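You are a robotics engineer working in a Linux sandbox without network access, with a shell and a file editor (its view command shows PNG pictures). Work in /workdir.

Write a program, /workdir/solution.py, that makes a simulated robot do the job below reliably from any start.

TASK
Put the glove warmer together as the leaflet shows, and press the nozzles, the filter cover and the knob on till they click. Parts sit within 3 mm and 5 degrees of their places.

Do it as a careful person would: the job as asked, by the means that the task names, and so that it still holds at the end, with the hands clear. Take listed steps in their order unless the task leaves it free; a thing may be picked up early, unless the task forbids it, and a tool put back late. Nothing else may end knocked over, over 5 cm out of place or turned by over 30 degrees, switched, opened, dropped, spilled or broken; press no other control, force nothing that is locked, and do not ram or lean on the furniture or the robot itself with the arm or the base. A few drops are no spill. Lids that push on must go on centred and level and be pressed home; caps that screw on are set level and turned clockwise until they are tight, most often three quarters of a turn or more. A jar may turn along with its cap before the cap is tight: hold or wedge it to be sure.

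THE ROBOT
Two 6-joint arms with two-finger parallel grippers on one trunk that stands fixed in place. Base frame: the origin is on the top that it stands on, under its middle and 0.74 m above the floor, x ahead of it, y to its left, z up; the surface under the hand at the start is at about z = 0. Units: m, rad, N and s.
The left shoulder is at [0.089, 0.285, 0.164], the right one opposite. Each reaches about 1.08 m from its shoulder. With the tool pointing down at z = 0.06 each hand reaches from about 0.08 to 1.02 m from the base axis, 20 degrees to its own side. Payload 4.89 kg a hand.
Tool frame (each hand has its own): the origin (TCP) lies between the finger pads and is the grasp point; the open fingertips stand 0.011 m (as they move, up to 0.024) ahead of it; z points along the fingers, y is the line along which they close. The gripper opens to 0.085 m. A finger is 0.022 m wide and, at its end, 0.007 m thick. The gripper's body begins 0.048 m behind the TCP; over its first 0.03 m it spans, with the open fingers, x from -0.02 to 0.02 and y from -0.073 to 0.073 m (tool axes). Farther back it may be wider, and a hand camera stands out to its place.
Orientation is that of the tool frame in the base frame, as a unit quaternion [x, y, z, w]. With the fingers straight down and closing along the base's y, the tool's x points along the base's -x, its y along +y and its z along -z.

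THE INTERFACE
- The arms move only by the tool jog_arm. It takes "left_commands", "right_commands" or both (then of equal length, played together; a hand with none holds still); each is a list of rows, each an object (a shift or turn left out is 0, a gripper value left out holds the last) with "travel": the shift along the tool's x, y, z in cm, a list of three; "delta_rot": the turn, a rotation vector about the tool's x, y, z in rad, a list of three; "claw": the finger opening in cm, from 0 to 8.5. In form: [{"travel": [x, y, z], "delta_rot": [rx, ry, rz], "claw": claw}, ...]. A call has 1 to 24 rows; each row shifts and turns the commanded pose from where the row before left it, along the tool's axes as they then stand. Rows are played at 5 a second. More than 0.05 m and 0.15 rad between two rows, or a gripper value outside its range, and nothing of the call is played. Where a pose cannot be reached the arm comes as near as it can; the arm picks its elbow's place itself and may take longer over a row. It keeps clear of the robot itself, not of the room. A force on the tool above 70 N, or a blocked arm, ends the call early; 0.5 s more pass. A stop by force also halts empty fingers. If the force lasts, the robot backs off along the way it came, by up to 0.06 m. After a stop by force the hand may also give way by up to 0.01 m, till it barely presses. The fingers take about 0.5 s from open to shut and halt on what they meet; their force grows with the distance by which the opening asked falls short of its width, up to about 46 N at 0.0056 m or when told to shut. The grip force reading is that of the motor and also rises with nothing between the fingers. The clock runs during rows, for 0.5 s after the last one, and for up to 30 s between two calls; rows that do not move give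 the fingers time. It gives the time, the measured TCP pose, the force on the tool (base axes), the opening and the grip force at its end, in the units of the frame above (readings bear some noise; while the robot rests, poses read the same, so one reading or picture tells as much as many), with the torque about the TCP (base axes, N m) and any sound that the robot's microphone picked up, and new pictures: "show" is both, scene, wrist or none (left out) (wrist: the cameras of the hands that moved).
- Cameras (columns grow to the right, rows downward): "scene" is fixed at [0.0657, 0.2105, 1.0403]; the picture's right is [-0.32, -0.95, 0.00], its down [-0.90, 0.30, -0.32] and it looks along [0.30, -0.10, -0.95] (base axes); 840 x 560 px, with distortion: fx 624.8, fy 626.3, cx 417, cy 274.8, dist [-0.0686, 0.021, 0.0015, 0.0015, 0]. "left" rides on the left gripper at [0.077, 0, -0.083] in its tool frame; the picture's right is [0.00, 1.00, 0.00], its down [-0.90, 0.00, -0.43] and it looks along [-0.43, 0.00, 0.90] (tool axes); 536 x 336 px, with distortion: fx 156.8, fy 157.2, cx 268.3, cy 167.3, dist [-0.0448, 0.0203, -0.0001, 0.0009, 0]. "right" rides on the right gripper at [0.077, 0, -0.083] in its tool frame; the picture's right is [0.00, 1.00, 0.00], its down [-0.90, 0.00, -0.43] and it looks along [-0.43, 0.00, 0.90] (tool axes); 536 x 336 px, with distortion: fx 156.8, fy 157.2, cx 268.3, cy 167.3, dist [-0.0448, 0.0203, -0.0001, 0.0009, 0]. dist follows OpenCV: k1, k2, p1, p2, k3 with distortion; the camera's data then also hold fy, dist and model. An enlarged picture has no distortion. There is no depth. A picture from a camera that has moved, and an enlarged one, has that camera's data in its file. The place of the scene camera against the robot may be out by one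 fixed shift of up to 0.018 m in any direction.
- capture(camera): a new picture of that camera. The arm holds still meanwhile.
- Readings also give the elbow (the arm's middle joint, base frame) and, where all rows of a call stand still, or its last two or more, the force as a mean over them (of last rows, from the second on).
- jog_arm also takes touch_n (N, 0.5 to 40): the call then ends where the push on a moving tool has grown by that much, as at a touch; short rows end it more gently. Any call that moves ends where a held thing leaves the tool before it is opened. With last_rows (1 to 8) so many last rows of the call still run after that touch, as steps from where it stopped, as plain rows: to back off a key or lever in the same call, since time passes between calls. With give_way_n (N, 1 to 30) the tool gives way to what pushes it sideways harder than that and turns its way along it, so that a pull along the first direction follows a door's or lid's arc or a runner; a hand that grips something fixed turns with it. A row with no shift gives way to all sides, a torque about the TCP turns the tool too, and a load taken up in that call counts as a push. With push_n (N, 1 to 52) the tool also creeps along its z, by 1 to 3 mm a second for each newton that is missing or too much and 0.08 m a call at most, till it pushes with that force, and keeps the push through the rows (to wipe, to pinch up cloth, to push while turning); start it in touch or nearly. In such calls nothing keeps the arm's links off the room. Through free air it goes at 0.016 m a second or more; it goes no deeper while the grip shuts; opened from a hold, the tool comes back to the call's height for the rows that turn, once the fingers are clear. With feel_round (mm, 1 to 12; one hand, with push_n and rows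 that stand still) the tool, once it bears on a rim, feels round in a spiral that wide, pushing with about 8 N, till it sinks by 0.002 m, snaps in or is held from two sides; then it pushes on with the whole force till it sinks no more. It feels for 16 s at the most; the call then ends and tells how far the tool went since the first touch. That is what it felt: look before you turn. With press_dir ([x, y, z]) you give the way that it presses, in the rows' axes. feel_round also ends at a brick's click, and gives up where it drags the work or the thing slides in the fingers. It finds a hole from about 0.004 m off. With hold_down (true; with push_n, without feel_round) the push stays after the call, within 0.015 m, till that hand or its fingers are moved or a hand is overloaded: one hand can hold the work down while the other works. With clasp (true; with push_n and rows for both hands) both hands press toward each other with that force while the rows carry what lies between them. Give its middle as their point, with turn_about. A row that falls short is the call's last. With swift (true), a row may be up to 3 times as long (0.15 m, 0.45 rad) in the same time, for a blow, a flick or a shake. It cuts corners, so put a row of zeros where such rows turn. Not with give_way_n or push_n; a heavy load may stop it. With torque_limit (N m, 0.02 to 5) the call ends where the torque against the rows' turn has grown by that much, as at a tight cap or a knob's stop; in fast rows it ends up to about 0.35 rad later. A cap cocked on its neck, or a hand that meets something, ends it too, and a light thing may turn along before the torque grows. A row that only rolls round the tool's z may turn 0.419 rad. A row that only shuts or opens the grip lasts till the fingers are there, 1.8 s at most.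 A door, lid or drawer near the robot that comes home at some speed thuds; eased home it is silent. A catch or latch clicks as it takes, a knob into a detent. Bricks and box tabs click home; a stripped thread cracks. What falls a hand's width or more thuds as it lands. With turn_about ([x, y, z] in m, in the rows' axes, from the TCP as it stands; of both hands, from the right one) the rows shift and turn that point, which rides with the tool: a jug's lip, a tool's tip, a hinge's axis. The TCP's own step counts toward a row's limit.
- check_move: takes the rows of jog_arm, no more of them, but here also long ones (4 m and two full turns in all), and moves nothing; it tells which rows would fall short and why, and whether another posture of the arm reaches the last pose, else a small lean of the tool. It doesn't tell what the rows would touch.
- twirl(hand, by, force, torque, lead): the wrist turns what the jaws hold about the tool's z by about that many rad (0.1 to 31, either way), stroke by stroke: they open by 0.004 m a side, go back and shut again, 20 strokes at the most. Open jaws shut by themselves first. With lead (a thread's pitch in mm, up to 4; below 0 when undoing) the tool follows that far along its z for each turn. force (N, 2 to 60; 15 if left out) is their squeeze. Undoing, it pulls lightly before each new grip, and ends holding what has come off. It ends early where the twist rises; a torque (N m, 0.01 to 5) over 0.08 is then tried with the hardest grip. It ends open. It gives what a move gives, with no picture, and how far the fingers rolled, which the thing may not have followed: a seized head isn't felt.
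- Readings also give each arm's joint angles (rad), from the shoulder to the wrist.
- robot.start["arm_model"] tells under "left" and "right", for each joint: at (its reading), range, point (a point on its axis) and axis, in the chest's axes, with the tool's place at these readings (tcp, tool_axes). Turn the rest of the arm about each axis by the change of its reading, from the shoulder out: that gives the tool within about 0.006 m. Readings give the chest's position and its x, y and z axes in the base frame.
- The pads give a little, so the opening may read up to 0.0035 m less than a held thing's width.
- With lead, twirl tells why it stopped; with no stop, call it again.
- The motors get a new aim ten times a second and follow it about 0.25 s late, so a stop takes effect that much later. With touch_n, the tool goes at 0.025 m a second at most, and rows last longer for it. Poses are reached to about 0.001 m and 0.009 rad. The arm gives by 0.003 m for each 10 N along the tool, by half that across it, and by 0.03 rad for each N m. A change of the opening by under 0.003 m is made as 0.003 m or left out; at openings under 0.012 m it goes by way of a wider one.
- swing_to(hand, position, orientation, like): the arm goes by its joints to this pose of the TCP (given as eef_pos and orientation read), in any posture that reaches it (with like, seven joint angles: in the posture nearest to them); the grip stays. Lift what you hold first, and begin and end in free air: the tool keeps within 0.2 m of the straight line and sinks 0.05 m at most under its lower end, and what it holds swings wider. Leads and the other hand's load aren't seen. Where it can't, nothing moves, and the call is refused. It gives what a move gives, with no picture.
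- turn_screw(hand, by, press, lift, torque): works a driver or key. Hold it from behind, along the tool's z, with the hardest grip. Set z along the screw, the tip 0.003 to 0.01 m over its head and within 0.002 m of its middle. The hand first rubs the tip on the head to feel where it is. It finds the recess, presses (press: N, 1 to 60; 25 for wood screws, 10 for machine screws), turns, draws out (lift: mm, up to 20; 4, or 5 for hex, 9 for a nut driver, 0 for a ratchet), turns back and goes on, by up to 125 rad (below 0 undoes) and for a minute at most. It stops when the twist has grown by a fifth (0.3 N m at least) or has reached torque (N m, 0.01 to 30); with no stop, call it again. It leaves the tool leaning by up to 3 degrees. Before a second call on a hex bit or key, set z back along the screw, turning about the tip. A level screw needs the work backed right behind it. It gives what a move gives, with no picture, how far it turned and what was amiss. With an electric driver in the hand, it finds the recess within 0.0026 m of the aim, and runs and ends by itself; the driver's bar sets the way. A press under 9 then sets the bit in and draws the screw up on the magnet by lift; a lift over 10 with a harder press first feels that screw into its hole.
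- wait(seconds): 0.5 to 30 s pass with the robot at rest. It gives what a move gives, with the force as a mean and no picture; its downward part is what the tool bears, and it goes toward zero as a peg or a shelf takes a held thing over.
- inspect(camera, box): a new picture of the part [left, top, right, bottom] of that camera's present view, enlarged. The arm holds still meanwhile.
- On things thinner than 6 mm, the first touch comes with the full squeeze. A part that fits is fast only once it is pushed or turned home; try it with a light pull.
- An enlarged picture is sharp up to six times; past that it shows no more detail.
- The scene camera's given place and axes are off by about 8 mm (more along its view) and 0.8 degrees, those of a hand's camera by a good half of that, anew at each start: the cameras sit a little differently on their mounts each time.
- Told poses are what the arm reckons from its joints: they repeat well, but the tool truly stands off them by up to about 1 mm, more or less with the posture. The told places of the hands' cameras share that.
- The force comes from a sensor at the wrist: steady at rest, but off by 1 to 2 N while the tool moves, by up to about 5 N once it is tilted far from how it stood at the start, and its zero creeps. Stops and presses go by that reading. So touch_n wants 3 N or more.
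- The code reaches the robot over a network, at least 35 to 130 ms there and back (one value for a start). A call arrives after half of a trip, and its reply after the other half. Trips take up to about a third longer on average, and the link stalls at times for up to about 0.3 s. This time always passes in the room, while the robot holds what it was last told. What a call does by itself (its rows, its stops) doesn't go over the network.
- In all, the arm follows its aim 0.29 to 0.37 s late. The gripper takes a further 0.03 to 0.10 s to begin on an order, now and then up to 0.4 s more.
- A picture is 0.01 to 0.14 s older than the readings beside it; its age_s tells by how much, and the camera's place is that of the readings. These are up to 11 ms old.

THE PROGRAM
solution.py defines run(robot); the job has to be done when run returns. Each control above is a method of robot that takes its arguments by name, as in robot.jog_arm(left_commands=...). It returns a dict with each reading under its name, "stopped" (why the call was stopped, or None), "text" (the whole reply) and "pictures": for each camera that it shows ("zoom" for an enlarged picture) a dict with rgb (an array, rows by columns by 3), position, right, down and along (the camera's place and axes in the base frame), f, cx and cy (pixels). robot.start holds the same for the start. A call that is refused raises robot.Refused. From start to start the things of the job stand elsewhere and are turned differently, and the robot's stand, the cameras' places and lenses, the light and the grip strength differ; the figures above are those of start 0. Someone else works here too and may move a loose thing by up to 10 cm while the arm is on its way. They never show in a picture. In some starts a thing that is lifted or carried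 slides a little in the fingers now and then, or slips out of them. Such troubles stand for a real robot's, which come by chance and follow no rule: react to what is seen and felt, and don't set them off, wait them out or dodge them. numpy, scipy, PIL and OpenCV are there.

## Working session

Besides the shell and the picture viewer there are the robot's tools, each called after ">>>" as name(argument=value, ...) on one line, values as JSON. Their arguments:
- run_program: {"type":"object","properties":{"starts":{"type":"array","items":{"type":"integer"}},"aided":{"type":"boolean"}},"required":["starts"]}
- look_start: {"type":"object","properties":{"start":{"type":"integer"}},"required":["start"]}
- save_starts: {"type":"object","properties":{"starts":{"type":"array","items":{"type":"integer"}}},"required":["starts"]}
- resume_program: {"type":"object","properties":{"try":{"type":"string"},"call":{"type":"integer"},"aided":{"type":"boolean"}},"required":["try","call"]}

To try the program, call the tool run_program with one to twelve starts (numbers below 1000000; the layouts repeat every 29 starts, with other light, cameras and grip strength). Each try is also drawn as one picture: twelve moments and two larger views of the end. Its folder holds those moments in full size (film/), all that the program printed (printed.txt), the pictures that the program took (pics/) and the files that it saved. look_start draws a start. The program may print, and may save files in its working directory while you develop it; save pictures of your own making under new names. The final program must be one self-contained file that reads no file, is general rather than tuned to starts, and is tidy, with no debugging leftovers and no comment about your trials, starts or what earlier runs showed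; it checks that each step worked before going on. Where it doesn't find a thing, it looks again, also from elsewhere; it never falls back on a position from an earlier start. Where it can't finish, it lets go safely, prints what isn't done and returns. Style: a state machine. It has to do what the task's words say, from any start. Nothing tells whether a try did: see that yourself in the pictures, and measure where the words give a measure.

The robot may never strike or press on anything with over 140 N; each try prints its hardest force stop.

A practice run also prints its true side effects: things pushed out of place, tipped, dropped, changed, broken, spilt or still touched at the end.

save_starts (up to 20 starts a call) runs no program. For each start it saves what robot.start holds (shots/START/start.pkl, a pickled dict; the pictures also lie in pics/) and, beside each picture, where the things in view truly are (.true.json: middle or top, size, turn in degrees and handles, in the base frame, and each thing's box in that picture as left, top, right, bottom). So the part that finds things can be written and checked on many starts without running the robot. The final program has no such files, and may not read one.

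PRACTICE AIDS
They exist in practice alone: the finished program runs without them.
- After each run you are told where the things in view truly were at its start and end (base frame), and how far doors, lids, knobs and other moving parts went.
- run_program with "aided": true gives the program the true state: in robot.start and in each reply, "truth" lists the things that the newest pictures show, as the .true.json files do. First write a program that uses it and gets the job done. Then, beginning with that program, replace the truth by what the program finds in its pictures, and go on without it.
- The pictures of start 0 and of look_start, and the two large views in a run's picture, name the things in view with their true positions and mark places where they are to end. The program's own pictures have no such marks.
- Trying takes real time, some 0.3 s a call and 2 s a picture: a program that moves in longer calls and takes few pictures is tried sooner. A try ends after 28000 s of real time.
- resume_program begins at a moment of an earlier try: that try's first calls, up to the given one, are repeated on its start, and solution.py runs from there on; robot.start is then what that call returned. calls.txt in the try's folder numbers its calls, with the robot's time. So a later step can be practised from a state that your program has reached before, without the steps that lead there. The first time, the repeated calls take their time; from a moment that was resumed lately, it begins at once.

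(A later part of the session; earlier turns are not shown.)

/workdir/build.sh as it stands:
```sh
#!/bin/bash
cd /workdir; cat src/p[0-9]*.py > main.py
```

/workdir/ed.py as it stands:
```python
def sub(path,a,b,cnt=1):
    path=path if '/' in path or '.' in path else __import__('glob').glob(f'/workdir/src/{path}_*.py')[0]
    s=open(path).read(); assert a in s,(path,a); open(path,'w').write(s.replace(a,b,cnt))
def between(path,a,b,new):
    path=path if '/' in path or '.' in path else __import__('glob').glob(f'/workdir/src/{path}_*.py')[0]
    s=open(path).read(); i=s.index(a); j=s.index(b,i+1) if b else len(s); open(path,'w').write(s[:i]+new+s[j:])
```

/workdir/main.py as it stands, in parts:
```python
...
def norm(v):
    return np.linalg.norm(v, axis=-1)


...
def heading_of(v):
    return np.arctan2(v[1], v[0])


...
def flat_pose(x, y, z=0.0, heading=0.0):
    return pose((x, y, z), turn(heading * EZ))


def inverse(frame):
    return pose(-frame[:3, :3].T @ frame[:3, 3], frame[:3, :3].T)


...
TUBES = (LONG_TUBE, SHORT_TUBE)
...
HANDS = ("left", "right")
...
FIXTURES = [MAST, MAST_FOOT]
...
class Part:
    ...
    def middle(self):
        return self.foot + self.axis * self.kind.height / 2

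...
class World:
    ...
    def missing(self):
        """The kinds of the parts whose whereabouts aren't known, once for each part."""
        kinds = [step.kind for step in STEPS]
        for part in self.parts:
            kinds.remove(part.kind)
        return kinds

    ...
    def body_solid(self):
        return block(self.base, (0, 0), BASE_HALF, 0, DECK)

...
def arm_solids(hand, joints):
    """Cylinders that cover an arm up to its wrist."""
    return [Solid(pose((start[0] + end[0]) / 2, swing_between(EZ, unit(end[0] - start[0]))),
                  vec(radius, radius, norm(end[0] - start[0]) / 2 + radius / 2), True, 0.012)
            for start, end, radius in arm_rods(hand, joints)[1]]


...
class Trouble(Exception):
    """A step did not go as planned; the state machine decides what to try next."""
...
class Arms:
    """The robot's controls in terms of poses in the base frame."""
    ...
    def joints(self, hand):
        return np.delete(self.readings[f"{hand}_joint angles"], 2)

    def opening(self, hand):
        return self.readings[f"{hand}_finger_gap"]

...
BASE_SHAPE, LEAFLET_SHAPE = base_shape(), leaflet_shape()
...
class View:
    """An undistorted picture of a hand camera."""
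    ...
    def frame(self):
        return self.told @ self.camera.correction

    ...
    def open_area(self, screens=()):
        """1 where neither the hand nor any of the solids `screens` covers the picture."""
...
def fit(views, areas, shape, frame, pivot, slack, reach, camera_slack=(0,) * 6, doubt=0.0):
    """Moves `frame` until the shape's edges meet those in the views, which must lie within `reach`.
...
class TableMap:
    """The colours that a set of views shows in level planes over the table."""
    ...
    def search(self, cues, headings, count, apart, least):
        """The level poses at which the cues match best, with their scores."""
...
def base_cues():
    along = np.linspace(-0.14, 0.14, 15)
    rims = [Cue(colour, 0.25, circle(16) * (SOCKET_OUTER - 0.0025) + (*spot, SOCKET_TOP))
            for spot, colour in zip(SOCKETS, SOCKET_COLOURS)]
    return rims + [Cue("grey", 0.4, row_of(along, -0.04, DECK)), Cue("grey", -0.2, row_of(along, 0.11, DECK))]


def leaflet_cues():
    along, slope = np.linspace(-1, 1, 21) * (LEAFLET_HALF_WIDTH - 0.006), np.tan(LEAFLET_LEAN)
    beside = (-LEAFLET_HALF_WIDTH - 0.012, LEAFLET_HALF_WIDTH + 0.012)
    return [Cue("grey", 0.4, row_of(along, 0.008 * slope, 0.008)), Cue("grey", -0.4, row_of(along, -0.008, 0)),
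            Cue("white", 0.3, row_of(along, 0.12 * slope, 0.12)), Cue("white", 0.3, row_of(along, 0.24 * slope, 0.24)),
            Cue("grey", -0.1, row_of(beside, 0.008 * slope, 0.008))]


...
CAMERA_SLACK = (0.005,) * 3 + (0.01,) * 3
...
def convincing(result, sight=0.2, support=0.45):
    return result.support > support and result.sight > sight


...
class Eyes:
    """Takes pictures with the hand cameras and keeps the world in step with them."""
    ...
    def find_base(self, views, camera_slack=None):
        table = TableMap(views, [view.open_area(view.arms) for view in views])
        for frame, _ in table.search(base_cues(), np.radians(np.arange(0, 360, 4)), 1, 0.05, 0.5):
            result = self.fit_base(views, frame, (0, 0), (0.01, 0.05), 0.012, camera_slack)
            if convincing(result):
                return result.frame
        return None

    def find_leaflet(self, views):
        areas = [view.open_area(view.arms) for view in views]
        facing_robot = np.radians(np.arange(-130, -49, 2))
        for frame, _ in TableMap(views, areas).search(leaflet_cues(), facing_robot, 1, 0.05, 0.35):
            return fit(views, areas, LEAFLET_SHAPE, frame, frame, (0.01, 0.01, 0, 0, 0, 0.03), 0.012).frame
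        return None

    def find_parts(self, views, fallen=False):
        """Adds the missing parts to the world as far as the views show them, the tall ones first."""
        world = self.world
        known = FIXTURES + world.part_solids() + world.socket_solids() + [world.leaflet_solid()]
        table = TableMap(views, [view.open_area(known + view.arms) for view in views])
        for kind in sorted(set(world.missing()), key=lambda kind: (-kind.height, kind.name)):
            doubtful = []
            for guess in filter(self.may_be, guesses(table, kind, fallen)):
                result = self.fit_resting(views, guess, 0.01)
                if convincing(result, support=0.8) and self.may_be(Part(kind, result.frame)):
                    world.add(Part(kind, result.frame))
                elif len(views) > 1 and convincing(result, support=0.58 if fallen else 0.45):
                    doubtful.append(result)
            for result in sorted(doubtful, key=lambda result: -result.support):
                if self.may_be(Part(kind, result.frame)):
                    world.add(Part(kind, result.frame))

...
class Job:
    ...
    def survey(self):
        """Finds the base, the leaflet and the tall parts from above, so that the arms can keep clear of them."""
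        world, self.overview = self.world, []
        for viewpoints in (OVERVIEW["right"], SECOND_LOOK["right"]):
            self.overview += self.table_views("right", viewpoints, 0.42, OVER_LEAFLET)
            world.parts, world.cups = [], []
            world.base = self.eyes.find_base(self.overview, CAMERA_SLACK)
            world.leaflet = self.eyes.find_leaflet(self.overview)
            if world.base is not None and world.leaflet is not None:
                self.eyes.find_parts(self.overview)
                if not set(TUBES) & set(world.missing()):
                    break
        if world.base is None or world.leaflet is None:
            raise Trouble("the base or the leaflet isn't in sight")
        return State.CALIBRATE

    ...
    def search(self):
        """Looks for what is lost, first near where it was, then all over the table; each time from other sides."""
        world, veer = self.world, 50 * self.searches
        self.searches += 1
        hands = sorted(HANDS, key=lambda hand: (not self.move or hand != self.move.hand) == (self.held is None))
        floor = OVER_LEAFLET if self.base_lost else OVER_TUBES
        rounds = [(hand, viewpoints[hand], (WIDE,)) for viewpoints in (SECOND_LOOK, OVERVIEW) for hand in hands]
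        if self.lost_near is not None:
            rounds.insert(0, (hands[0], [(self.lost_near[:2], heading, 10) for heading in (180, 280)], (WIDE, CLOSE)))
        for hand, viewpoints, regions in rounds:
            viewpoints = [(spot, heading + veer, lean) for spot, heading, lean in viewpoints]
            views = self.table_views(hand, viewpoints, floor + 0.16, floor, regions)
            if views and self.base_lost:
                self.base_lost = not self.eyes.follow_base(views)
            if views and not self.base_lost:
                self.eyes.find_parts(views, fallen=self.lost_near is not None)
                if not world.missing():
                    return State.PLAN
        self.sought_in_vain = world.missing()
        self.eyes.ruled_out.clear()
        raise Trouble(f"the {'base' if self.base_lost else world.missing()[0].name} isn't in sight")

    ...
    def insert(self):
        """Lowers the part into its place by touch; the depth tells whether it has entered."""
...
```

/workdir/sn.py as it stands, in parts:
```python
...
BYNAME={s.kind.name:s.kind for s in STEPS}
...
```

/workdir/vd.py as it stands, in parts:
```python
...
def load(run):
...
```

```bash
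cd /workdir && cat > w/c3.py <<'E'
import sys; sys.path.insert(0,'/workdir')
import pickle,types,numpy as np
from main import *
import main as M
D=pickle.load(open('w/over.pkl','rb'))
def setup(d):
    arms=Arms(types.SimpleNamespace(start=d['start'])); w=World(); e=Eyes(arms,w); V=[]
    for h,rd,pic in d['shots']:
        arms.readings=rd; V.append(View(e.cameras[h],pic,arms.opening(h),[x for a in HANDS for x in arm_solids(a,arms.joints(a))]))
    return e,w,V
def true_leaflet(d):
    T=[t for t in d['truth'] if t['name']=='leaflet' and t['centre'][0]<0.8]
    return T[0] if T else None
if __name__=='__main__':
  for st,d in sorted(D.items()):
    e,w,V=setup(d); w.base=e.find_base(V,CAMERA_SLACK); t=true_leaflet(d)
    areas=[v.open_area(v.arms) for v in V]
    c=TableMap(V,areas).search(leaflet_cues(),np.radians(np.arange(-130,-49,2)),6,0.1,0.0)
    good=[x for x in c if x[0][0,3]>.42]; bad=[x for x in c if x[0][0,3]<=.42]
    f=fit(V,areas,LEAFLET_SHAPE,good[0][0],good[0][0],(0.01,0.01,0,0,0,0.03),0.012) if good else None
    s=''
    if t and f:
        F=flat_pose(*t['centre'][:2],0,np.radians(t['yaw'])); s=f"{(inverse(F)@f.frame)[:2,3].round(3)} {np.degrees(heading_of(f.frame[:3,0]))-t['yaw']:.1f}"
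    print(st,'good %.2f'%good[0][1] if good else None,'bad %.2f'%bad[0][1] if bad else None,f and 'sup %.2f sight %.2f'%(f.support,f.sight),s,V[0].camera.table.round())
E
time python3 w/c3.py
```

```text
0 good 0.49 bad 0.38 sup 0.86 sight 0.38 [ 0.001 -0.095] 0.5 [172. 124.  65.]
1 good 0.51 bad 0.32 sup 0.93 sight 0.38 [ 0.001 -0.095] 0.5 [181. 118.  62.]
2 good 0.56 bad 0.33 sup 0.82 sight 0.44 [ 0.003 -0.095] 0.5 [167. 119.  65.]
3 good 0.55 bad 0.36 sup 0.77 sight 0.44 [ 0.    -0.093] 0.4 [153. 110.  56.]
4 good 0.41 bad 0.34 sup 0.85 sight 0.47 [ 0.001 -0.097] 0.0 [183. 131.  72.]
8 good 0.37 bad 0.30 sup 0.83 sight 0.44 [ 0.002 -0.095] 0.5 [185. 135.  75.]
9 good 0.46 bad 0.36 sup 0.87 sight 0.35 [-0.001 -0.096] 0.4 [200. 145.  82.]
11 good 0.51 bad 0.36 sup 0.89 sight 0.36 [-0.001 -0.095] -0.4 [146. 107.  61.]
17 good 0.41 bad 0.38 sup 0.77 sight 0.40 [ 0.001 -0.096] 0.5 [164. 117.  66.]
27 good 0.57 bad 0.37 sup 0.89 sight 0.35 [ 0.002 -0.095] -0.1 [210. 148.  81.]
30 good 0.58 bad 0.37 sup 0.91 sight 0.35 [-0.    -0.094] 0.7 [137.  94.  49.]
31 good 0.42 bad 0.32 sup 0.78 sight 0.42 [ 0.002 -0.096] 0.7 [158. 114.  61.]
32 good 0.44 bad 0.34 sup 0.79 sight 0.43 [ 0.003 -0.095] 0.3 [178. 121.  65.]
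34 good 0.51 bad 0.37 sup 0.78 sight 0.43 [ 0.    -0.093] 0.2 [158. 110.  59.]
36 good 0.51 bad 0.39 sup 0.76 sight 0.43 [ 0.001 -0.093] 0.0 [164. 113.  59.]
37 good 0.46 bad 0.31 sup 0.87 sight 0.43 [ 0.002 -0.096] 0.5 [183. 131.  74.]
39 good 0.46 bad 0.38 sup 0.78 sight 0.43 [ 0.002 -0.096] 0.5 [186. 126.  67.]
40 good 0.58 bad 0.42 sup 0.89 sight 0.35 [-0.001 -0.095] -0.4 [151. 101.  53.]
41 good 0.42 bad 0.38 sup 0.79 sight 0.40 [ 0.001 -0.095] 0.2 [191. 134.  70.]
42 good 0.49 bad 0.38 sup 0.89 sight 0.40 [ 0.    -0.096] -0.1 [199. 140.  77.]
43 good 0.56 bad 0.35 sup 0.77 sight 0.43 [ 0.    -0.094] -0.4 [147. 103.  53.]
44 good 0.53 bad 0.41 sup 0.91 sight 0.36 [ 0.001 -0.094] 0.2 [147. 109.  60.]
45 good 0.55 bad 0.33 sup 0.81 sight 0.50 [ 0.    -0.094] -0.2 [165. 115.  61.]
47 good 0.62 bad 0.35 sup 0.89 sight 0.42 [-0.001 -0.095] -0.0 [187. 135.  75.]
50 good 0.51 bad 0.38 sup 0.88 sight 0.38 [ 0.002 -0.096] 0.5 [174. 122.  65.]
51 good 0.52 bad 0.43 sup 0.87 sight 0.33 [ 0.    -0.094] 0.6 [174. 120.  64.]
52 good 0.48 bad 0.35 sup 0.86 sight 0.43 [-0.002 -0.093] -0.1 [176. 125.  68.]
53 good 0.58 bad 0.31 sup 0.85 sight 0.44 [ 0.    -0.095] 0.5 [176. 124.  67.]
54 good 0.57 bad 0.43 sup 0.84 sight 0.42 [ 0.    -0.094] 0.6 [141.  98.  51.]
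55 good 0.47 bad 0.34 sup 0.81 sight 0.42 [-0.    -0.095] 0.1 [168. 118.  61.]
57 good 0.60 bad 0.41 sup 0.83 sight 0.47 [ 0.    -0.094] 0.0 [149. 106.  55.]
58 good 0.56 bad 0.37 sup 0.88 sight 0.39 [-0.    -0.096] 0.5 [162. 118.  65.]
64 good 0.48 bad 0.33 sup 0.86 sight 0.43 [-0.001 -0.096] 0.1 [220. 161.  88.]
67 good 0.59 bad 0.40 sup 0.89 sight 0.38 [ 0.001 -0.094] 0.2 [160. 113.  62.]
68 good 0.51 bad 0.37 sup 0.79 sight 0.44 [ 0.002 -0.094] 0.4 [208. 147.  80.]
69 good 0.50 bad 0.38 sup 0.87 sight 0.35 [-0.001 -0.093] -0.4 [144. 109.  64.]
70 good 0.41 bad 0.36 sup 0.81 sight 0.42 [ 0.    -0.094] 0.2 [199. 137.  75.]
72 good 0.54 bad 0.36 sup 0.75 sight 0.43 [-0.001 -0.095] -0.3 [156. 112.  62.]
73 good 0.58 bad 0.39 sup 0.91 sight 0.35 [-0.    -0.093] 0.2 [166. 119.  65.]
74 good 0.50 bad 0.33 sup 0.80 sight 0.50 [ 0.    -0.096] -0.2 [215. 152.  82.]
76 good 0.52 bad 0.37 sup 0.89 sight 0.42 [-0.002 -0.095] -0.0 [185. 130.  70.]
77 good 0.44 bad 0.37 sup 0.86 sight 0.38 [ 0.    -0.094] -0.2 [182. 135.  76.]
79 good 0.47 bad 0.40 sup 0.89 sight 0.36 [ 0.002 -0.095] 0.5 [203. 149.  85.]
80 good 0.52 bad 0.37 sup 0.89 sight 0.35 [ 0.002 -0.094] 0.5 [189. 135.  73.]
81 good 0.54 bad 0.36 sup 0.86 sight 0.43 [-0.001 -0.094] -0.1 [166. 116.  62.]
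82 good 0.45 bad 0.30 sup 0.83 sight 0.47 [ 0.001 -0.095] 0.6 [191. 146.  88.]
83 good 0.37 bad 0.38 sup 0.83 sight 0.42 [-0.002 -0.092] -0.3 [197. 141.  79.]
84 good 0.51 bad 0.36 sup 0.79 sight 0.40 [-0.    -0.094] 0.2 [157. 110.  60.]
85 good 0.59 bad 0.38 sup 0.91 sight 0.33 [ 0.    -0.096] -0.0 [144. 105.  58.]
86 good 0.53 bad 0.40 sup 0.86 sight 0.47 [ 0.    -0.095] 0.1 [194. 130.  71.]
87 good 0.53 bad 0.36 sup 0.88 sight 0.39 [-0.    -0.094] 0.5 [194. 146.  83.]
88 good 0.55 bad 0.32 sup 0.93 sight 0.36 [ 0.001 -0.092] 0.6 [164. 112.  59.]
89 good 0.55 bad 0.33 sup 0.76 sight 0.43 [ 0.003 -0.094] 0.6 [144. 100.  50.]
real	1m52.131s
user	1m51.502s
sys	0m0.740s
```

```bash
cd /workdir && cp -r src w/src_bak6 && cat > w/c4.py <<'E'
import sys; sys.path.insert(0,'/workdir'); sys.path.insert(0,'/workdir/w')
from c3 import *
for st,d in sorted(D.items())[int(sys.argv[1])::2]:
    e,w,V=setup(d); w.base=e.find_base(V,CAMERA_SLACK); t=true_leaflet(d)
    areas=[v.open_area(FIXTURES+v.arms+[w.body_solid()]) for v in V]
    c=TableMap(V,areas).search(leaflet_cues(),np.radians(np.arange(-130,-49,2)),4,0.05,0.0)
    s=''
    for fr,sc in c:
        f=fit(V,areas,LEAFLET_SHAPE,fr,fr,(0.01,0.01,0,0,0,0.03),0.012)
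        F=flat_pose(*t['centre'][:2],0,np.radians(t['yaw'])); er=(inverse(F)@f.frame)[:2,3]+(0,.095)
        s+=f" | {sc:.2f} sup {f.support:.2f}/{f.sight:.2f} err {er[0]*1000:.0f},{er[1]*1000:.0f}"
    print(st,s,flush=True)
E
export OMP_NUM_THREADS=1; (python3 w/c4.py 0 > w/c4a.txt & python3 w/c4.py 1 > w/c4b.txt; wait); sort -n w/c4a.txt w/c4b.txt
```

```text
0  | 0.49 sup 0.86/0.38 err 1,0 | 0.42 sup 0.54/0.36 err 75,1 | 0.40 sup 0.61/0.43 err -51,-0 | 0.35 sup 0.52/0.44 err 128,1
1  | 0.51 sup 0.93/0.38 err 1,-0 | 0.43 sup 0.64/0.46 err -50,-1 | 0.41 sup 0.57/0.46 err 73,0 | 0.36 sup 0.54/0.51 err -98,-1
2  | 0.56 sup 0.82/0.44 err 3,0 | 0.46 sup 0.51/0.47 err 58,1 | 0.45 sup 0.52/0.49 err -39,-0 | 0.40 sup 0.49/0.43 err 114,1
3  | 0.55 sup 0.77/0.44 err 0,2 | 0.49 sup 0.54/0.46 err 43,2 | 0.45 sup 0.52/0.39 err 110,3 | 0.44 sup 0.55/0.42 err -54,1
4  | 0.41 sup 0.85/0.47 err 1,-2 | 0.36 sup 0.54/0.38 err 75,-2 | 0.34 sup 0.48/0.33 err 127,-2 | 0.32 sup 0.56/0.44 err -49,-2
8  | 0.37 sup 0.83/0.44 err 2,-0 | 0.32 sup 0.57/0.38 err 62,1 | 0.30 sup 0.61/0.40 err -65,-1 | 0.27 sup 0.48/0.40 err 128,1
9  | 0.46 sup 0.87/0.35 err -1,-1 | 0.39 sup 0.57/0.35 err 56,-0 | 0.38 sup 0.65/0.42 err -54,-1 | 0.34 sup 0.52/0.42 err 111,0
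11  | 0.51 sup 0.89/0.36 err -1,-0 | 0.42 sup 0.58/0.42 err -53,0 | 0.41 sup 0.55/0.42 err 65,-1 | 0.36 sup 0.53/0.47 err 112,-1
17  | 0.41 sup 0.77/0.40 err 1,-1 | 0.35 sup 0.40/0.40 err 64,-0 | 0.32 sup 0.57/0.39 err -51,-1 | 0.31 sup 0.36/0.43 err 126,0
27  | 0.57 sup 0.89/0.35 err 2,0 | 0.49 sup 0.61/0.39 err -51,0 | 0.45 sup 0.53/0.43 err 68,0 | 0.38 sup 0.56/0.47 err 131,-0
30  | 0.58 sup 0.91/0.35 err -0,1 | 0.51 sup 0.65/0.43 err -51,0 | 0.46 sup 0.60/0.36 err 54,2 | 0.42 sup 0.48/0.47 err -115,-0
31  | 0.42 sup 0.78/0.42 err 2,-1 | 0.36 sup 0.49/0.44 err 77,0 | 0.33 sup 0.54/0.46 err -51,-1 | 0.33 sup 0.47/0.40 err 127,1
32  | 0.44 sup 0.79/0.43 err 3,0 | 0.38 sup 0.51/0.42 err 70,1 | 0.35 sup 0.55/0.40 err -51,0 | 0.35 sup 0.52/0.35 err 113,1
34  | 0.51 sup 0.78/0.43 err 0,2 | 0.44 sup 0.48/0.43 err 67,2 | 0.40 sup 0.52/0.42 err -49,2 | 0.38 sup 0.51/0.35 err 125,3
36  | 0.51 sup 0.76/0.43 err 1,2 | 0.43 sup 0.47/0.36 err 98,2 | 0.41 sup 0.53/0.40 err -48,2 | 0.38 sup 0.41/0.33 err 147,2
37  | 0.46 sup 0.87/0.43 err 2,-1 | 0.42 sup 0.57/0.40 err 40,-1 | 0.36 sup 0.58/0.43 err -65,-2 | 0.35 sup 0.51/0.35 err 100,-0
39  | 0.46 sup 0.78/0.43 err 2,-1 | 0.39 sup 0.45/0.46 err 79,-0 | 0.36 sup 0.57/0.44 err -50,-1 | 0.33 sup 0.40/0.39 err 142,0
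40  | 0.58 sup 0.89/0.35 err -1,-0 | 0.49 sup 0.56/0.33 err 48,-0 | 0.46 sup 0.61/0.40 err -65,0 | 0.42 sup 0.52/0.42 err 111,-1
41  | 0.42 sup 0.79/0.40 err 1,0 | 0.37 sup 0.46/0.42 err 55,1 | 0.33 sup 0.45/0.42 err 111,1 | 0.31 sup 0.35/0.35 err 178,1
42  | 0.49 sup 0.89/0.40 err 0,-1 | 0.43 sup 0.59/0.43 err -64,-1 | 0.42 sup 0.56/0.47 err 61,-1 | 0.37 sup 0.15/0.39 err -103,36
43  | 0.56 sup 0.77/0.43 err 0,1 | 0.46 sup 0.49/0.43 err 64,0 | 0.44 sup 0.57/0.40 err -51,1 | 0.37 sup 0.54/0.36 err 124,-0
44  | 0.53 sup 0.91/0.36 err 1,1 | 0.43 sup 0.62/0.43 err -50,1 | 0.43 sup 0.53/0.46 err 75,1 | 0.36 sup 0.54/0.49 err 128,2
45  | 0.55 sup 0.81/0.50 err 0,1 | 0.43 sup 0.44/0.46 err 68,0 | 0.42 sup 0.53/0.46 err -52,1 | 0.38 sup 0.41/0.49 err 126,-0
47  | 0.62 sup 0.89/0.42 err -1,-0 | 0.52 sup 0.61/0.49 err -52,-0 | 0.51 sup 0.58/0.43 err 71,-0 | 0.41 sup 0.55/0.49 err 126,-0
50  | 0.51 sup 0.88/0.38 err 2,-1 | 0.43 sup 0.54/0.40 err 51,-0 | 0.40 sup 0.58/0.43 err -63,-2 | 0.37 sup 0.53/0.49 err 115,0
51  | 0.52 sup 0.87/0.33 err 0,1 | 0.45 sup 0.65/0.42 err -65,0 | 0.44 sup 0.55/0.40 err 68,1 | 0.39 sup 0.53/0.43 err -111,-0
52  | 0.48 sup 0.86/0.43 err -2,2 | 0.40 sup 0.62/0.46 err -52,2 | 0.39 sup 0.59/0.35 err 73,2 | 0.32 sup 0.51/0.40 err -126,2
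53  | 0.58 sup 0.85/0.44 err 0,-0 | 0.46 sup 0.55/0.46 err -51,-1 | 0.46 sup 0.61/0.35 err 75,1 | 0.40 sup 0.50/0.42 err 127,1
54  | 0.57 sup 0.84/0.42 err 0,1 | 0.48 sup 0.57/0.35 err 74,2 | 0.47 sup 0.60/0.42 err -63,0 | 0.39 sup 0.50/0.38 err 127,2
55  | 0.47 sup 0.81/0.42 err -0,0 | 0.38 sup 0.44/0.46 err 61,1 | 0.36 sup 0.55/0.44 err -53,0 | 0.35 sup 0.41/0.42 err 140,1
57  | 0.60 sup 0.83/0.47 err 0,1 | 0.51 sup 0.55/0.44 err -48,1 | 0.47 sup 0.57/0.42 err 60,1 | 0.39 sup 0.51/0.38 err 127,1
58  | 0.56 sup 0.88/0.39 err -0,-1 | 0.46 sup 0.60/0.44 err -50,-1 | 0.45 sup 0.55/0.44 err 73,0 | 0.37 sup 0.53/0.47 err -102,-1
64  | 0.48 sup 0.86/0.43 err -1,-1 | 0.40 sup 0.59/0.39 err 60,-1 | 0.39 sup 0.57/0.44 err -49,-1 | 0.32 sup 0.49/0.42 err 125,-1
67  | 0.59 sup 0.89/0.38 err 1,1 | 0.48 sup 0.61/0.44 err -50,1 | 0.48 sup 0.56/0.42 err 63,1 | 0.41 sup 0.52/0.47 err 113,1
68  | 0.51 sup 0.79/0.44 err 2,1 | 0.43 sup 0.45/0.49 err 76,2 | 0.41 sup 0.52/0.47 err -50,1 | 0.37 sup 0.43/0.43 err 128,2
69  | 0.50 sup 0.87/0.35 err -1,2 | 0.42 sup 0.53/0.42 err 68,1 | 0.41 sup 0.59/0.40 err -54,2 | 0.34 sup 0.58/0.46 err 125,1
70  | 0.41 sup 0.81/0.42 err 0,1 | 0.36 sup 0.46/0.46 err 66,2 | 0.33 sup 0.57/0.43 err -52,1 | 0.32 sup 0.45/0.43 err 125,2
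72  | 0.54 sup 0.75/0.43 err -1,-0 | 0.44 sup 0.53/0.43 err 78,-0 | 0.42 sup 0.57/0.39 err -44,0 | 0.36 sup 0.49/0.39 err -105,0
73  | 0.58 sup 0.91/0.35 err -0,2 | 0.49 sup 0.60/0.40 err -53,2 | 0.47 sup 0.56/0.43 err 56,2 | 0.43 sup 0.53/0.47 err -100,2
74  | 0.50 sup 0.80/0.50 err 0,-1 | 0.40 sup 0.43/0.46 err 69,-1 | 0.40 sup 0.55/0.47 err -52,-1 | 0.34 sup 0.46/0.50 err -128,-0
76  | 0.52 sup 0.89/0.42 err -2,0 | 0.46 sup 0.61/0.49 err -67,0 | 0.44 sup 0.59/0.43 err 70,1 | 0.36 sup 0.57/0.49 err 128,0
77  | 0.44 sup 0.86/0.38 err 0,1 | 0.37 sup 0.57/0.44 err -50,1 | 0.37 sup 0.54/0.36 err 58,1 | 0.32 sup 0.51/0.43 err 114,1
79  | 0.47 sup 0.89/0.36 err 2,-0 | 0.39 sup 0.60/0.40 err -50,-1 | 0.36 sup 0.53/0.43 err 69,0 | 0.32 sup 0.51/0.44 err -108,-1
80  | 0.52 sup 0.89/0.35 err 2,1 | 0.44 sup 0.61/0.40 err -51,1 | 0.41 sup 0.55/0.40 err 64,2 | 0.38 sup 0.53/0.46 err -108,0
81  | 0.54 sup 0.86/0.43 err -1,1 | 0.46 sup 0.62/0.47 err -51,1 | 0.44 sup 0.60/0.35 err 72,1 | 0.37 sup 0.53/0.43 err -103,1
82  | 0.45 sup 0.83/0.47 err 1,0 | 0.36 sup 0.60/0.39 err 61,1 | 0.36 sup 0.57/0.47 err -50,-0 | 0.32 sup 0.52/0.42 err 114,1
83  | 0.37 sup 0.83/0.42 err -2,3 | 0.31 sup 0.57/0.35 err 69,3 | 0.29 sup 0.58/0.40 err -56,4 | 0.27 sup 0.51/0.35 err 110,3
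84  | 0.51 sup 0.79/0.40 err -0,1 | 0.43 sup 0.45/0.47 err 68,1 | 0.42 sup 0.54/0.42 err -53,1 | 0.39 sup 0.44/0.46 err 125,1
85  | 0.59 sup 0.91/0.33 err 0,-1 | 0.50 sup 0.57/0.40 err -53,-1 | 0.47 sup 0.53/0.44 err 68,-1 | 0.41 sup 0.49/0.43 err -126,-1
86  | 0.53 sup 0.86/0.47 err 0,0 | 0.44 sup 0.61/0.46 err -51,0 | 0.42 sup 0.56/0.43 err 60,1 | 0.39 sup 0.56/0.36 err 112,1
87  | 0.53 sup 0.88/0.39 err -0,1 | 0.44 sup 0.62/0.46 err -51,1 | 0.43 sup 0.54/0.43 err 74,2 | 0.36 sup 0.54/0.50 err 127,2
88  | 0.55 sup 0.93/0.36 err 1,3 | 0.46 sup 0.60/0.42 err 46,3 | 0.43 sup 0.63/0.46 err -64,2 | 0.40 sup 0.57/0.47 err 106,4
89  | 0.55 sup 0.76/0.43 err 3,1 | 0.45 sup 0.51/0.49 err -49,0 | 0.45 sup 0.53/0.46 err 56,1 | 0.38 sup 0.47/0.40 err 136,2
```

```bash
cd /workdir && cat > w/e6.py <<'E'
import sys; sys.path.insert(0,'/workdir')
from ed import *
between('p5','    def find_leaflet(','    def find_parts(','''    def find_leaflet(self, views):
        """Finds the leaflet's sheet anywhere but on the base, which is grey too; None if the views don't show it."""
        areas = [view.open_area(FIXTURES + [self.world.body_solid()] + view.arms) for view in views]
        facing_robot = np.radians(np.arange(-130, -49, 2))
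        fits = [fit(views, areas, LEAFLET_SHAPE, frame, frame, (0.01, 0.01, 0, 0, 0, 0.03), 0.012)
                for frame, _ in TableMap(views, areas).search(leaflet_cues(), facing_robot, 3, 0.05, 0.15)]
        best = max(fits, key=lambda result: result.support, default=None)
        return best.frame if best and convincing(best, support=0.55) else None

''')
sub('p7','''            world.leaflet = self.eyes.find_leaflet(self.overview)
            if world.base is not None and world.leaflet is not None:
''','''            world.leaflet = None if world.base is None else self.eyes.find_leaflet(self.overview)
            if world.leaflet is not None:
''')
sub('p7','''        if world.base is None or world.leaflet is None:
            raise Trouble("the base or the leaflet isn't in sight")''','''        if world.leaflet is None:
            raise Trouble(f"the {'base' if world.base is None else 'leaflet'} isn't in sight")''')
E
python3 w/e6.py && ./build.sh && cat > w/c5.py <<'E'
import sys; sys.path.insert(0,'/workdir'); sys.path.insert(0,'/workdir/w')
from c3 import *
for st,d in sorted(D.items())[int(sys.argv[1])::2]:
    e,w,V=setup(d); t=true_leaflet(d)
    c=TableMap(V,[v.open_area(v.arms) for v in V]).search(base_cues(),np.radians(np.arange(0,360,4)),2,0.1,0.0)
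    sups=[]; fb=e.fit_base
    def f(*a): r=fb(*a); sups.append(r.support); return r
    e.fit_base=f
    w.base=e.find_base(V,CAMERA_SLACK); w.leaflet=e.find_leaflet(V)
    F=flat_pose(*t['centre'][:2],0,np.radians(t['yaw'])); er=(inverse(F)@w.leaflet)[:2,3]+(0,.095)
    e.find_parts(V); bad=[]
    T={}
    for x in d['truth']: T[(x['name'],tuple(np.round(x['centre'],2)))]=x
    for p in w.parts:
        dd=min([norm(x['centre']-p.middle) for x in T.values() if x['name'] in p.kind.name] or [9])
        if dd>0.008: bad.append((p.kind.name,round(dd,3),p.middle.round(3).tolist()))
    print(st,'base %.2f vs %.2f sup %.2f'%(c[0][1],c[1][1],sups[0]),'leaf',(er*1000).round(),'missing',[k.name for k in w.missing()],bad or '',flush=True)
E
export OMP_NUM_THREADS=1; (python3 w/c5.py 0 > w/c4a.txt & python3 w/c5.py 1 > w/c4b.txt; wait); sort -n w/c4a.txt w/c4b.txt
```

```text
0 base 1.17 vs 0.51 sup 0.86 leaf [1. 0.] missing [] 
1 base 1.20 vs 0.59 sup 0.93 leaf [ 1. -0.] missing [] 
2 base 1.29 vs 0.51 sup 0.93 leaf [3. 0.] missing [] 
3 base 1.33 vs 0.51 sup 0.90 leaf [0. 2.] missing [] 
4 base 1.24 vs 0.57 sup 0.83 leaf [ 1. -2.] missing [] 
8 base 1.17 vs 0.48 sup 0.88 leaf [ 2. -0.] missing [] 
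9 base 1.14 vs 0.52 sup 0.81 leaf [-1. -1.] missing [] 
11 base 1.14 vs 0.51 sup 0.89 leaf [-1. -0.] missing [] 
17 base 1.26 vs 0.51 sup 0.84 leaf [ 1. -1.] missing [] 
27 base 1.09 vs 0.52 sup 0.92 leaf [2. 0.] missing [] 
30 base 1.27 vs 0.60 sup 0.92 leaf [-0.  1.] missing [] 
31 base 1.22 vs 0.47 sup 0.91 leaf [ 2. -1.] missing [] 
32 base 1.16 vs 0.50 sup 0.86 leaf [3. 0.] missing [] 
34 base 1.36 vs 0.54 sup 0.93 leaf [0. 2.] missing ['filter cover'] [('short tube', np.float64(0.124), [0.348, 0.447, 0.056])]
36 base 1.18 vs 0.52 sup 0.87 leaf [1. 2.] missing [] 
37 base 1.21 vs 0.50 sup 0.91 leaf [ 2. -1.] missing [] 
39 base 1.15 vs 0.49 sup 0.91 leaf [ 2. -1.] missing [] 
40 base 1.09 vs 0.50 sup 0.87 leaf [-1. -0.] missing [] 
41 base 1.10 vs 0.48 sup 0.90 leaf [1. 0.] missing [] 
42 base 1.13 vs 0.52 sup 0.89 leaf [ 0. -1.] missing [] [('air filter', np.float64(0.011), [0.084, 0.296, 0.014])]
43 base 1.18 vs 0.51 sup 0.83 leaf [0. 1.] missing ['filter cover'] 
44 base 1.23 vs 0.52 sup 0.86 leaf [1. 1.] missing [] 
45 base 1.19 vs 0.53 sup 0.90 leaf [0. 1.] missing [] 
47 base 1.11 vs 0.53 sup 0.91 leaf [-1. -0.] missing [] 
50 base 1.11 vs 0.57 sup 0.90 leaf [ 2. -1.] missing [] 
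51 base 1.26 vs 0.53 sup 0.92 leaf [0. 1.] missing ['filter cover'] [('long tube', np.float64(0.033), [0.411, 0.404, 0.083])]
52 base 1.11 vs 0.60 sup 0.88 leaf [-2.  2.] missing [] 
53 base 1.24 vs 0.55 sup 0.92 leaf [ 0. -0.] missing [] 
54 base 1.28 vs 0.54 sup 0.91 leaf [0. 1.] missing [] 
55 base 1.21 vs 0.51 sup 0.91 leaf [-0.  0.] missing [] 
57 base 1.17 vs 0.55 sup 0.90 leaf [0. 1.] missing ['short tube'] 
58 base 1.17 vs 0.53 sup 0.91 leaf [-0. -1.] missing [] 
64 base 1.04 vs 0.50 sup 0.85 leaf [-1. -1.] missing [] 
67 base 1.19 vs 0.50 sup 0.82 leaf [1. 1.] missing ['filter cover'] [('long tube', np.float64(0.024), [0.412, 0.409, 0.083])]
68 base 1.00 vs 0.50 sup 0.85 leaf [2. 1.] missing ['filter cover'] 
69 base 1.35 vs 0.53 sup 0.87 leaf [-1.  2.] missing [] 
70 base 1.21 vs 0.55 sup 0.91 leaf [0. 1.] missing [] 
72 base 1.24 vs 0.50 sup 0.90 leaf [-1. -0.] missing [] 
73 base 1.26 vs 0.51 sup 0.94 leaf [-0.  2.] missing [] 
74 base 1.27 vs 0.56 sup 0.92 leaf [ 0. -1.] missing [] 
76 base 1.07 vs 0.57 sup 0.93 leaf [-2.  0.] missing [] 
77 base 1.17 vs 0.54 sup 0.92 leaf [0. 1.] missing ['orange nozzle'] 
79 base 1.14 vs 0.59 sup 0.93 leaf [ 2. -0.] missing [] 
80 base 1.18 vs 0.53 sup 0.91 leaf [2. 1.] missing [] 
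81 base 1.09 vs 0.59 sup 0.92 leaf [-1.  1.] missing [] 
82 base 1.14 vs 0.51 sup 0.90 leaf [1. 0.] missing [] 
83 base 1.28 vs 0.57 sup 0.91 leaf [-2.  3.] missing [] 
84 base 1.16 vs 0.52 sup 0.86 leaf [-0.  1.] missing [] 
85 base 1.20 vs 0.55 sup 0.90 leaf [ 0. -1.] missing ['short tube'] 
86 base 1.22 vs 0.57 sup 0.93 leaf [0. 0.] missing [] 
87 base 0.99 vs 0.50 sup 0.85 leaf [-0.  1.] missing [] 
88 base 1.24 vs 0.60 sup 0.93 leaf [1. 3.] missing [] 
89 base 1.37 vs 0.52 sup 0.92 leaf [3. 1.] missing [] 
```

```bash
cd /workdir && cat > w/c6.py <<'E'
import sys; sys.path.insert(0,'/workdir'); sys.path.insert(0,'/workdir/w')
from c3 import *
for st,d in sorted(D.items())[int(sys.argv[1])::2]:
    e,w,V=setup(d); w.base=e.find_base(V,CAMERA_SLACK); w.leaflet=e.find_leaflet(V)
    R=[]; fr=e.fit_resting
    def f(v,p,r):
        x=fr(v,p,r); R.append((p.kind,x)); return x
    e.fit_resting=f
    e.find_parts(V); s=''
    for p in w.parts:
        x=next(x for k,x in R if x.frame is p.frame)
        dd=min([norm(t['centre']-p.middle) for t in d['truth'] if t['name'] in p.kind.name] or [9])
        if p.kind in TUBES or x.support<.8: s+=f" | {p.kind.name[:5]} {x.support:.2f}/{x.sight:.1f}"+(f' ERR {dd*1000:.0f}' if dd>0.008 else '')
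    print(st,s,flush=True)
E
export OMP_NUM_THREADS=1; (python3 w/c6.py 0 > w/c4a.txt & python3 w/c6.py 1 > w/c4b.txt; wait); sort -n w/c4a.txt w/c4b.txt
```

```text
0  | long  0.99/1.0 | long  0.90/1.0 | short 0.98/1.0 | short 0.98/1.0 | drip  0.66/1.0
1  | long  0.99/1.0 | long  0.98/1.0 | short 0.98/1.0 | short 0.98/1.0 | drip  0.75/1.0
2  | long  1.00/1.0 | long  0.86/1.0 | short 0.98/1.0 | short 0.99/1.0 | drip  0.72/1.0
3  | long  0.98/1.0 | long  0.98/1.0 | short 0.98/1.0 | short 0.99/1.0 | drip  0.78/1.0 | filte 0.72/1.0
4  | long  0.98/1.0 | long  0.96/1.0 | short 0.99/1.0 | short 0.96/1.0 | drip  0.59/1.0 | filte 0.52/1.0
8  | long  0.98/1.0 | long  0.88/1.0 | short 0.98/1.0 | short 0.99/1.0 | drip  0.77/1.0 | filte 0.66/0.8
9  | long  1.00/1.0 | long  0.81/1.0 | short 0.99/1.0 | short 0.98/1.0 | drip  0.70/1.0 | filte 0.73/0.4
11  | long  0.95/1.0 | long  0.99/1.0 | short 0.99/1.0 | short 0.98/1.0 | drip  0.77/1.0
17  | long  0.85/1.0 | long  0.97/1.0 | short 0.99/1.0 | short 0.98/1.0 | drip  0.72/1.0
27  | long  1.00/1.0 | long  0.79/1.0 | short 0.98/1.0 | short 0.93/0.2 | drip  0.71/1.0
30  | long  0.99/1.0 | long  0.98/1.0 | short 1.00/1.0 | short 0.99/1.0 | drip  0.75/1.0
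31  | long  0.99/1.0 | long  0.86/1.0 | short 1.00/1.0 | short 0.98/1.0 | drip  0.68/1.0
32  | long  0.97/1.0 | long  0.99/1.0 | short 0.96/1.0 | short 0.99/1.0 | drip  0.70/1.0 | filte 0.66/1.0
34  | long  1.00/1.0 | long  0.85/1.0 | short 0.99/1.0 | short 0.84/0.8 ERR 124 | drip  0.74/1.0
36  | long  0.98/1.0 | long  0.82/1.0 | short 1.00/1.0 | short 0.98/1.0 | drip  0.67/1.0
37  | long  0.99/1.0 | long  0.98/1.0 | short 1.00/1.0 | short 0.99/1.0 | filte 0.76/0.8
39  | long  1.00/1.0 | long  1.00/1.0 | short 1.00/1.0 | short 0.99/1.0 | drip  0.79/1.0
40  | long  1.00/1.0 | long  0.98/1.0 | short 0.98/1.0 | short 0.99/1.0 | drip  0.64/1.0 | filte 0.74/0.9
41  | long  1.00/1.0 | long  0.99/1.0 | short 0.99/1.0 | short 0.99/1.0
42  | long  0.99/1.0 | long  0.99/1.0 | short 0.99/1.0 | short 0.99/1.0
43  | long  0.99/1.0 | long  0.98/1.0 | short 0.98/1.0 | short 1.00/1.0 | drip  0.69/1.0
44  | long  0.98/1.0 | long  0.98/1.0 | short 0.92/1.0 | short 0.98/1.0 | drip  0.63/1.0 | filte 0.57/0.9
45  | long  0.99/1.0 | long  0.99/1.0 | short 0.94/0.7 | short 0.96/1.0 | drip  0.74/1.0 | filte 0.79/0.9
47  | long  1.00/1.0 | long  0.99/1.0 | short 1.00/1.0 | short 0.99/1.0 | orang 0.77/1.0 | drip  0.68/1.0
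50  | long  0.98/1.0 | long  0.91/1.0 | short 0.97/1.0 | short 0.98/1.0 | drip  0.72/1.0
51  | long  1.00/1.0 | long  0.80/1.0 ERR 33 | short 1.00/1.0 | short 0.98/1.0
52  | long  0.99/1.0 | long  0.82/1.0 | short 0.98/1.0 | short 0.99/1.0
53  | long  1.00/1.0 | long  0.98/1.0 | short 1.00/1.0 | short 1.00/1.0 | drip  0.77/1.0
54  | long  0.98/1.0 | long  0.90/1.0 | short 0.99/1.0 | short 0.99/1.0
55  | long  0.98/1.0 | long  1.00/1.0 | short 0.98/1.0 | short 1.00/1.0
57  | long  0.99/1.0 | long  0.99/1.0 | short 0.98/1.0 | drip  0.70/1.0 | filte 0.55/1.0
58  | long  0.99/1.0 | long  0.92/1.0 | short 1.00/1.0 | short 0.98/1.0 | drip  0.68/1.0
64  | long  0.98/1.0 | long  0.85/1.0 | short 0.98/1.0 | short 0.97/1.0 | orang 0.69/1.0 | drip  0.66/1.0 | filte 0.67/0.7
67  | long  1.00/1.0 | long  0.53/1.0 ERR 24 | short 1.00/1.0 | short 0.97/1.0 | drip  0.67/1.0
68  | long  1.00/1.0 | long  1.00/1.0 | short 0.98/1.0 | short 1.00/1.0 | drip  0.78/1.0
69  | long  0.98/1.0 | long  0.97/1.0 | short 0.98/1.0 | short 0.97/1.0 | drip  0.62/1.0 | filte 0.73/0.9
70  | long  1.00/1.0 | long  0.98/1.0 | short 0.99/1.0 | short 0.99/1.0
72  | long  0.98/1.0 | long  0.99/1.0 | short 1.00/1.0 | short 0.99/1.0 | drip  0.70/1.0
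73  | long  0.99/1.0 | long  0.95/1.0 | short 0.97/1.0 | short 0.81/0.4
74  | long  1.00/1.0 | long  0.98/1.0 | short 0.99/0.6 | short 0.98/1.0
76  | long  0.99/1.0 | long  0.98/1.0 | short 0.97/1.0 | short 0.99/1.0 | drip  0.80/1.0
77  | long  1.00/1.0 | long  0.98/1.0 | short 0.98/1.0 | short 1.00/0.2 | drip  0.74/1.0
79  | long  1.00/1.0 | long  0.98/1.0 | short 0.98/1.0 | short 0.99/1.0 | orang 0.77/1.0
80  | long  1.00/1.0 | long  0.90/1.0 | short 0.99/1.0 | short 0.99/1.0 | orang 0.77/1.0
81  | long  0.98/1.0 | long  0.84/1.0 | short 1.00/1.0 | short 0.99/1.0
82  | long  1.00/1.0 | long  1.00/1.0 | short 0.98/1.0 | short 0.99/1.0 | drip  0.75/1.0
83  | long  0.97/1.0 | long  0.93/1.0 | short 0.97/1.0 | short 1.00/1.0 | orang 0.76/1.0
84  | long  0.98/1.0 | long  0.99/1.0 | short 0.98/1.0 | short 0.98/1.0 | drip  0.74/1.0 | filte 0.56/0.9
85  | long  0.99/1.0 | long  0.82/1.0 | short 0.99/1.0 | drip  0.65/1.0 | filte 0.75/0.5
86  | long  1.00/1.0 | long  0.99/1.0 | short 1.00/1.0 | short 0.63/0.7
87  | long  1.00/1.0 | long  0.89/1.0 | short 0.98/1.0 | short 0.98/1.0 | drip  0.67/1.0
88  | long  0.98/1.0 | long  1.00/1.0 | short 0.98/1.0 | short 0.99/1.0 | drip  0.76/1.0
89  | long  0.99/1.0 | long  0.84/1.0 | short 1.00/1.0 | short 0.99/1.0 | drip  0.73/1.0
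```

```bash
cd /workdir && python3 - <<'E'
from ed import *
sub('p7','''                if not set(TUBES) & set(world.missing()):
                    break
''','''                if not world.missing():
                    break
''')
sub('p7','Finds the base, the leaflet and the tall parts from above','Finds the base, the leaflet and the parts from above')
E
./build.sh; cat > w/c7.py <<'E'
import sys; sys.path.insert(0,'/workdir')
from sn import *
for d in sorted(glob.glob('runs/02[2-9]*')+glob.glob('runs/03*')):
    try: log=pickle.load(open(d+'/log.pkl','rb')); S=pickle.load(open(d+'/snaps.pkl','rb'))
    except Exception: continue
    s=next((s for s in S if 'approach' in s['caller'] or 'search' in s['caller']),None)
    if not s: continue
    T=[t for n,k,r in log[:s['call']] for t in (r.get('truth') or [])]
    if not T: continue
    out=[]
    for n,f,i,c in s['parts']:
        p=Part(BYNAME[n],f); dd=min([norm(t['centre']-p.middle) for t in T if t['name'] in n] or [9]); out.append((round(dd*1000,1),n))
    print(d[5:],s['caller'][-3:],len(out),max(out))
E
python3 w/c7.py
```

```text
022_start34 ['run', 'g', 'approach'] 12 (np.float64(1.4), 'teal nozzle')
022_start37 ['run', 'g', 'approach'] 12 (np.float64(2.5), 'drip tray')
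022_start42 ['run', 'g', 'approach'] 12 (np.float64(2.8), 'drip tray')
022_start43 ['run', 'g', 'approach'] 12 (np.float64(1.7), 'drip tray')
022_start44 ['run', 'g', 'approach'] 12 (np.float64(2.2), 'drip tray')
022_start45 ['run', 'g', 'approach'] 12 (np.float64(1.9), 'drip tray')
022_start47 ['run', 'g', 'approach'] 12 (np.float64(1.8), 'air filter')
022_start50 ['run', 'g', 'approach'] 12 (np.float64(2.0), 'orange nozzle')
022_start51 ['run', 'g', 'approach'] 12 (np.float64(2.4), 'timer knob')
022_start52 ['run', 'g', 'approach'] 12 (np.float64(2.4), 'timer knob')
024_start27 ['run', 'g', 'approach'] 12 (np.float64(2.4), 'teal nozzle')
024_start34 ['run', 'g', 'approach'] 12 (np.float64(1.3), 'orange nozzle')
024_start37 ['run', 'g', 'approach'] 12 (np.float64(2.6), 'drip tray')
025_start1 ['run', 'g', 'approach'] 12 (np.float64(2.4), 'orange nozzle')
025_start3 ['run', 'g', 'approach'] 12 (np.float64(3.5), 'orange nozzle')
026_start1 ['run', 'g', 'approach'] 12 (np.float64(2.6), 'drip tray')
026_start3 ['run', 'g', 'approach'] 12 (np.float64(2.4), 'orange nozzle')
027_start2 ['run', 'g', 'approach'] 12 (np.float64(2.0), 'drip tray')
027_start8 ['run', 'g', 'approach'] 12 (np.float64(3.1), 'drip tray')
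028_start11 ['run', 'g', 'approach'] 12 (np.float64(2.1), 'short tube')
028_start8 ['run', 'g', 'approach'] 12 (np.float64(2.8), 'drip tray')
029_start53 ['run', 'g', 'approach'] 12 (np.float64(1.4), 'short tube')
029_start54 ['run', 'g', 'approach'] 12 (np.float64(1.0), 'teal nozzle')
029_start55 ['run', 'g', 'approach'] 12 (np.float64(2.2), 'drip tray')
029_start57 ['run', 'g', 'approach'] 12 (np.float64(1.4), 'short tube')
029_start68 ['run', 'g', 'approach'] 12 (np.float64(1.8), 'drip tray')
029_start70 ['run', 'g', 'approach'] 12 (np.float64(1.9), 'short tube')
029_start72 ['run', 'g', 'approach'] 12 (np.float64(2.6), 'drip tray')
029_start73 ['run', 'g', 'approach'] 12 (np.float64(1.4), 'teal nozzle')
029_start74 ['run', 'g', 'approach'] 12 (np.float64(1.8), 'filter cover')
029_start76 ['run', 'g', 'approach'] 12 (np.float64(2.4), 'teal nozzle')
030_start58 ['run', 'g', 'approach'] 12 (np.float64(3.0), 'drip tray')
030_start64 ['run', 'g', 'approach'] 12 (np.float64(3.5), 'drip tray')
030_start67 ['run', 'g', 'approach'] 12 (np.float64(2.1), 'drip tray')
030_start69 ['run', 'g', 'approach'] 12 (np.float64(1.9), 'orange nozzle')
030_start77 ['run', 'g', 'approach'] 12 (np.float64(2.8), 'drip tray')
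030_start79 ['run', 'g', 'approach'] 12 (np.float64(2.1), 'teal nozzle')
030_start80 ['run', 'g', 'approach'] 12 (np.float64(2.1), 'orange nozzle')
030_start81 ['run', 'g', 'approach'] 12 (np.float64(1.6), 'teal nozzle')
031_start58 ['run', 'g', 'approach'] 12 (np.float64(3.1), 'drip tray')
031_start69 ['run', 'g', 'approach'] 12 (np.float64(2.1), 'orange nozzle')
031_start82 ['run', 'g', 'approach'] 12 (np.float64(2.1), 'orange nozzle')
031_start83 ['run', 'g', 'approach'] 12 (np.float64(2.3), 'timer knob')
031_start84 ['run', 'g', 'approach'] 12 (np.float64(1.7), 'orange nozzle')
031_start85 ['run', 'g', 'approach'] 12 (np.float64(2.1), 'teal nozzle')
031_start86 ['run', 'g', 'approach'] 12 (np.float64(2.1), 'air filter')
031_start87 ['run', 'g', 'approach'] 12 (np.float64(1.7), 'drip tray')
031_start88 ['run', 'g', 'approach'] 12 (np.float64(2.5), 'teal nozzle')
031_start89 ['run', 'g', 'approach'] 12 (np.float64(1.9), 'teal nozzle')
```

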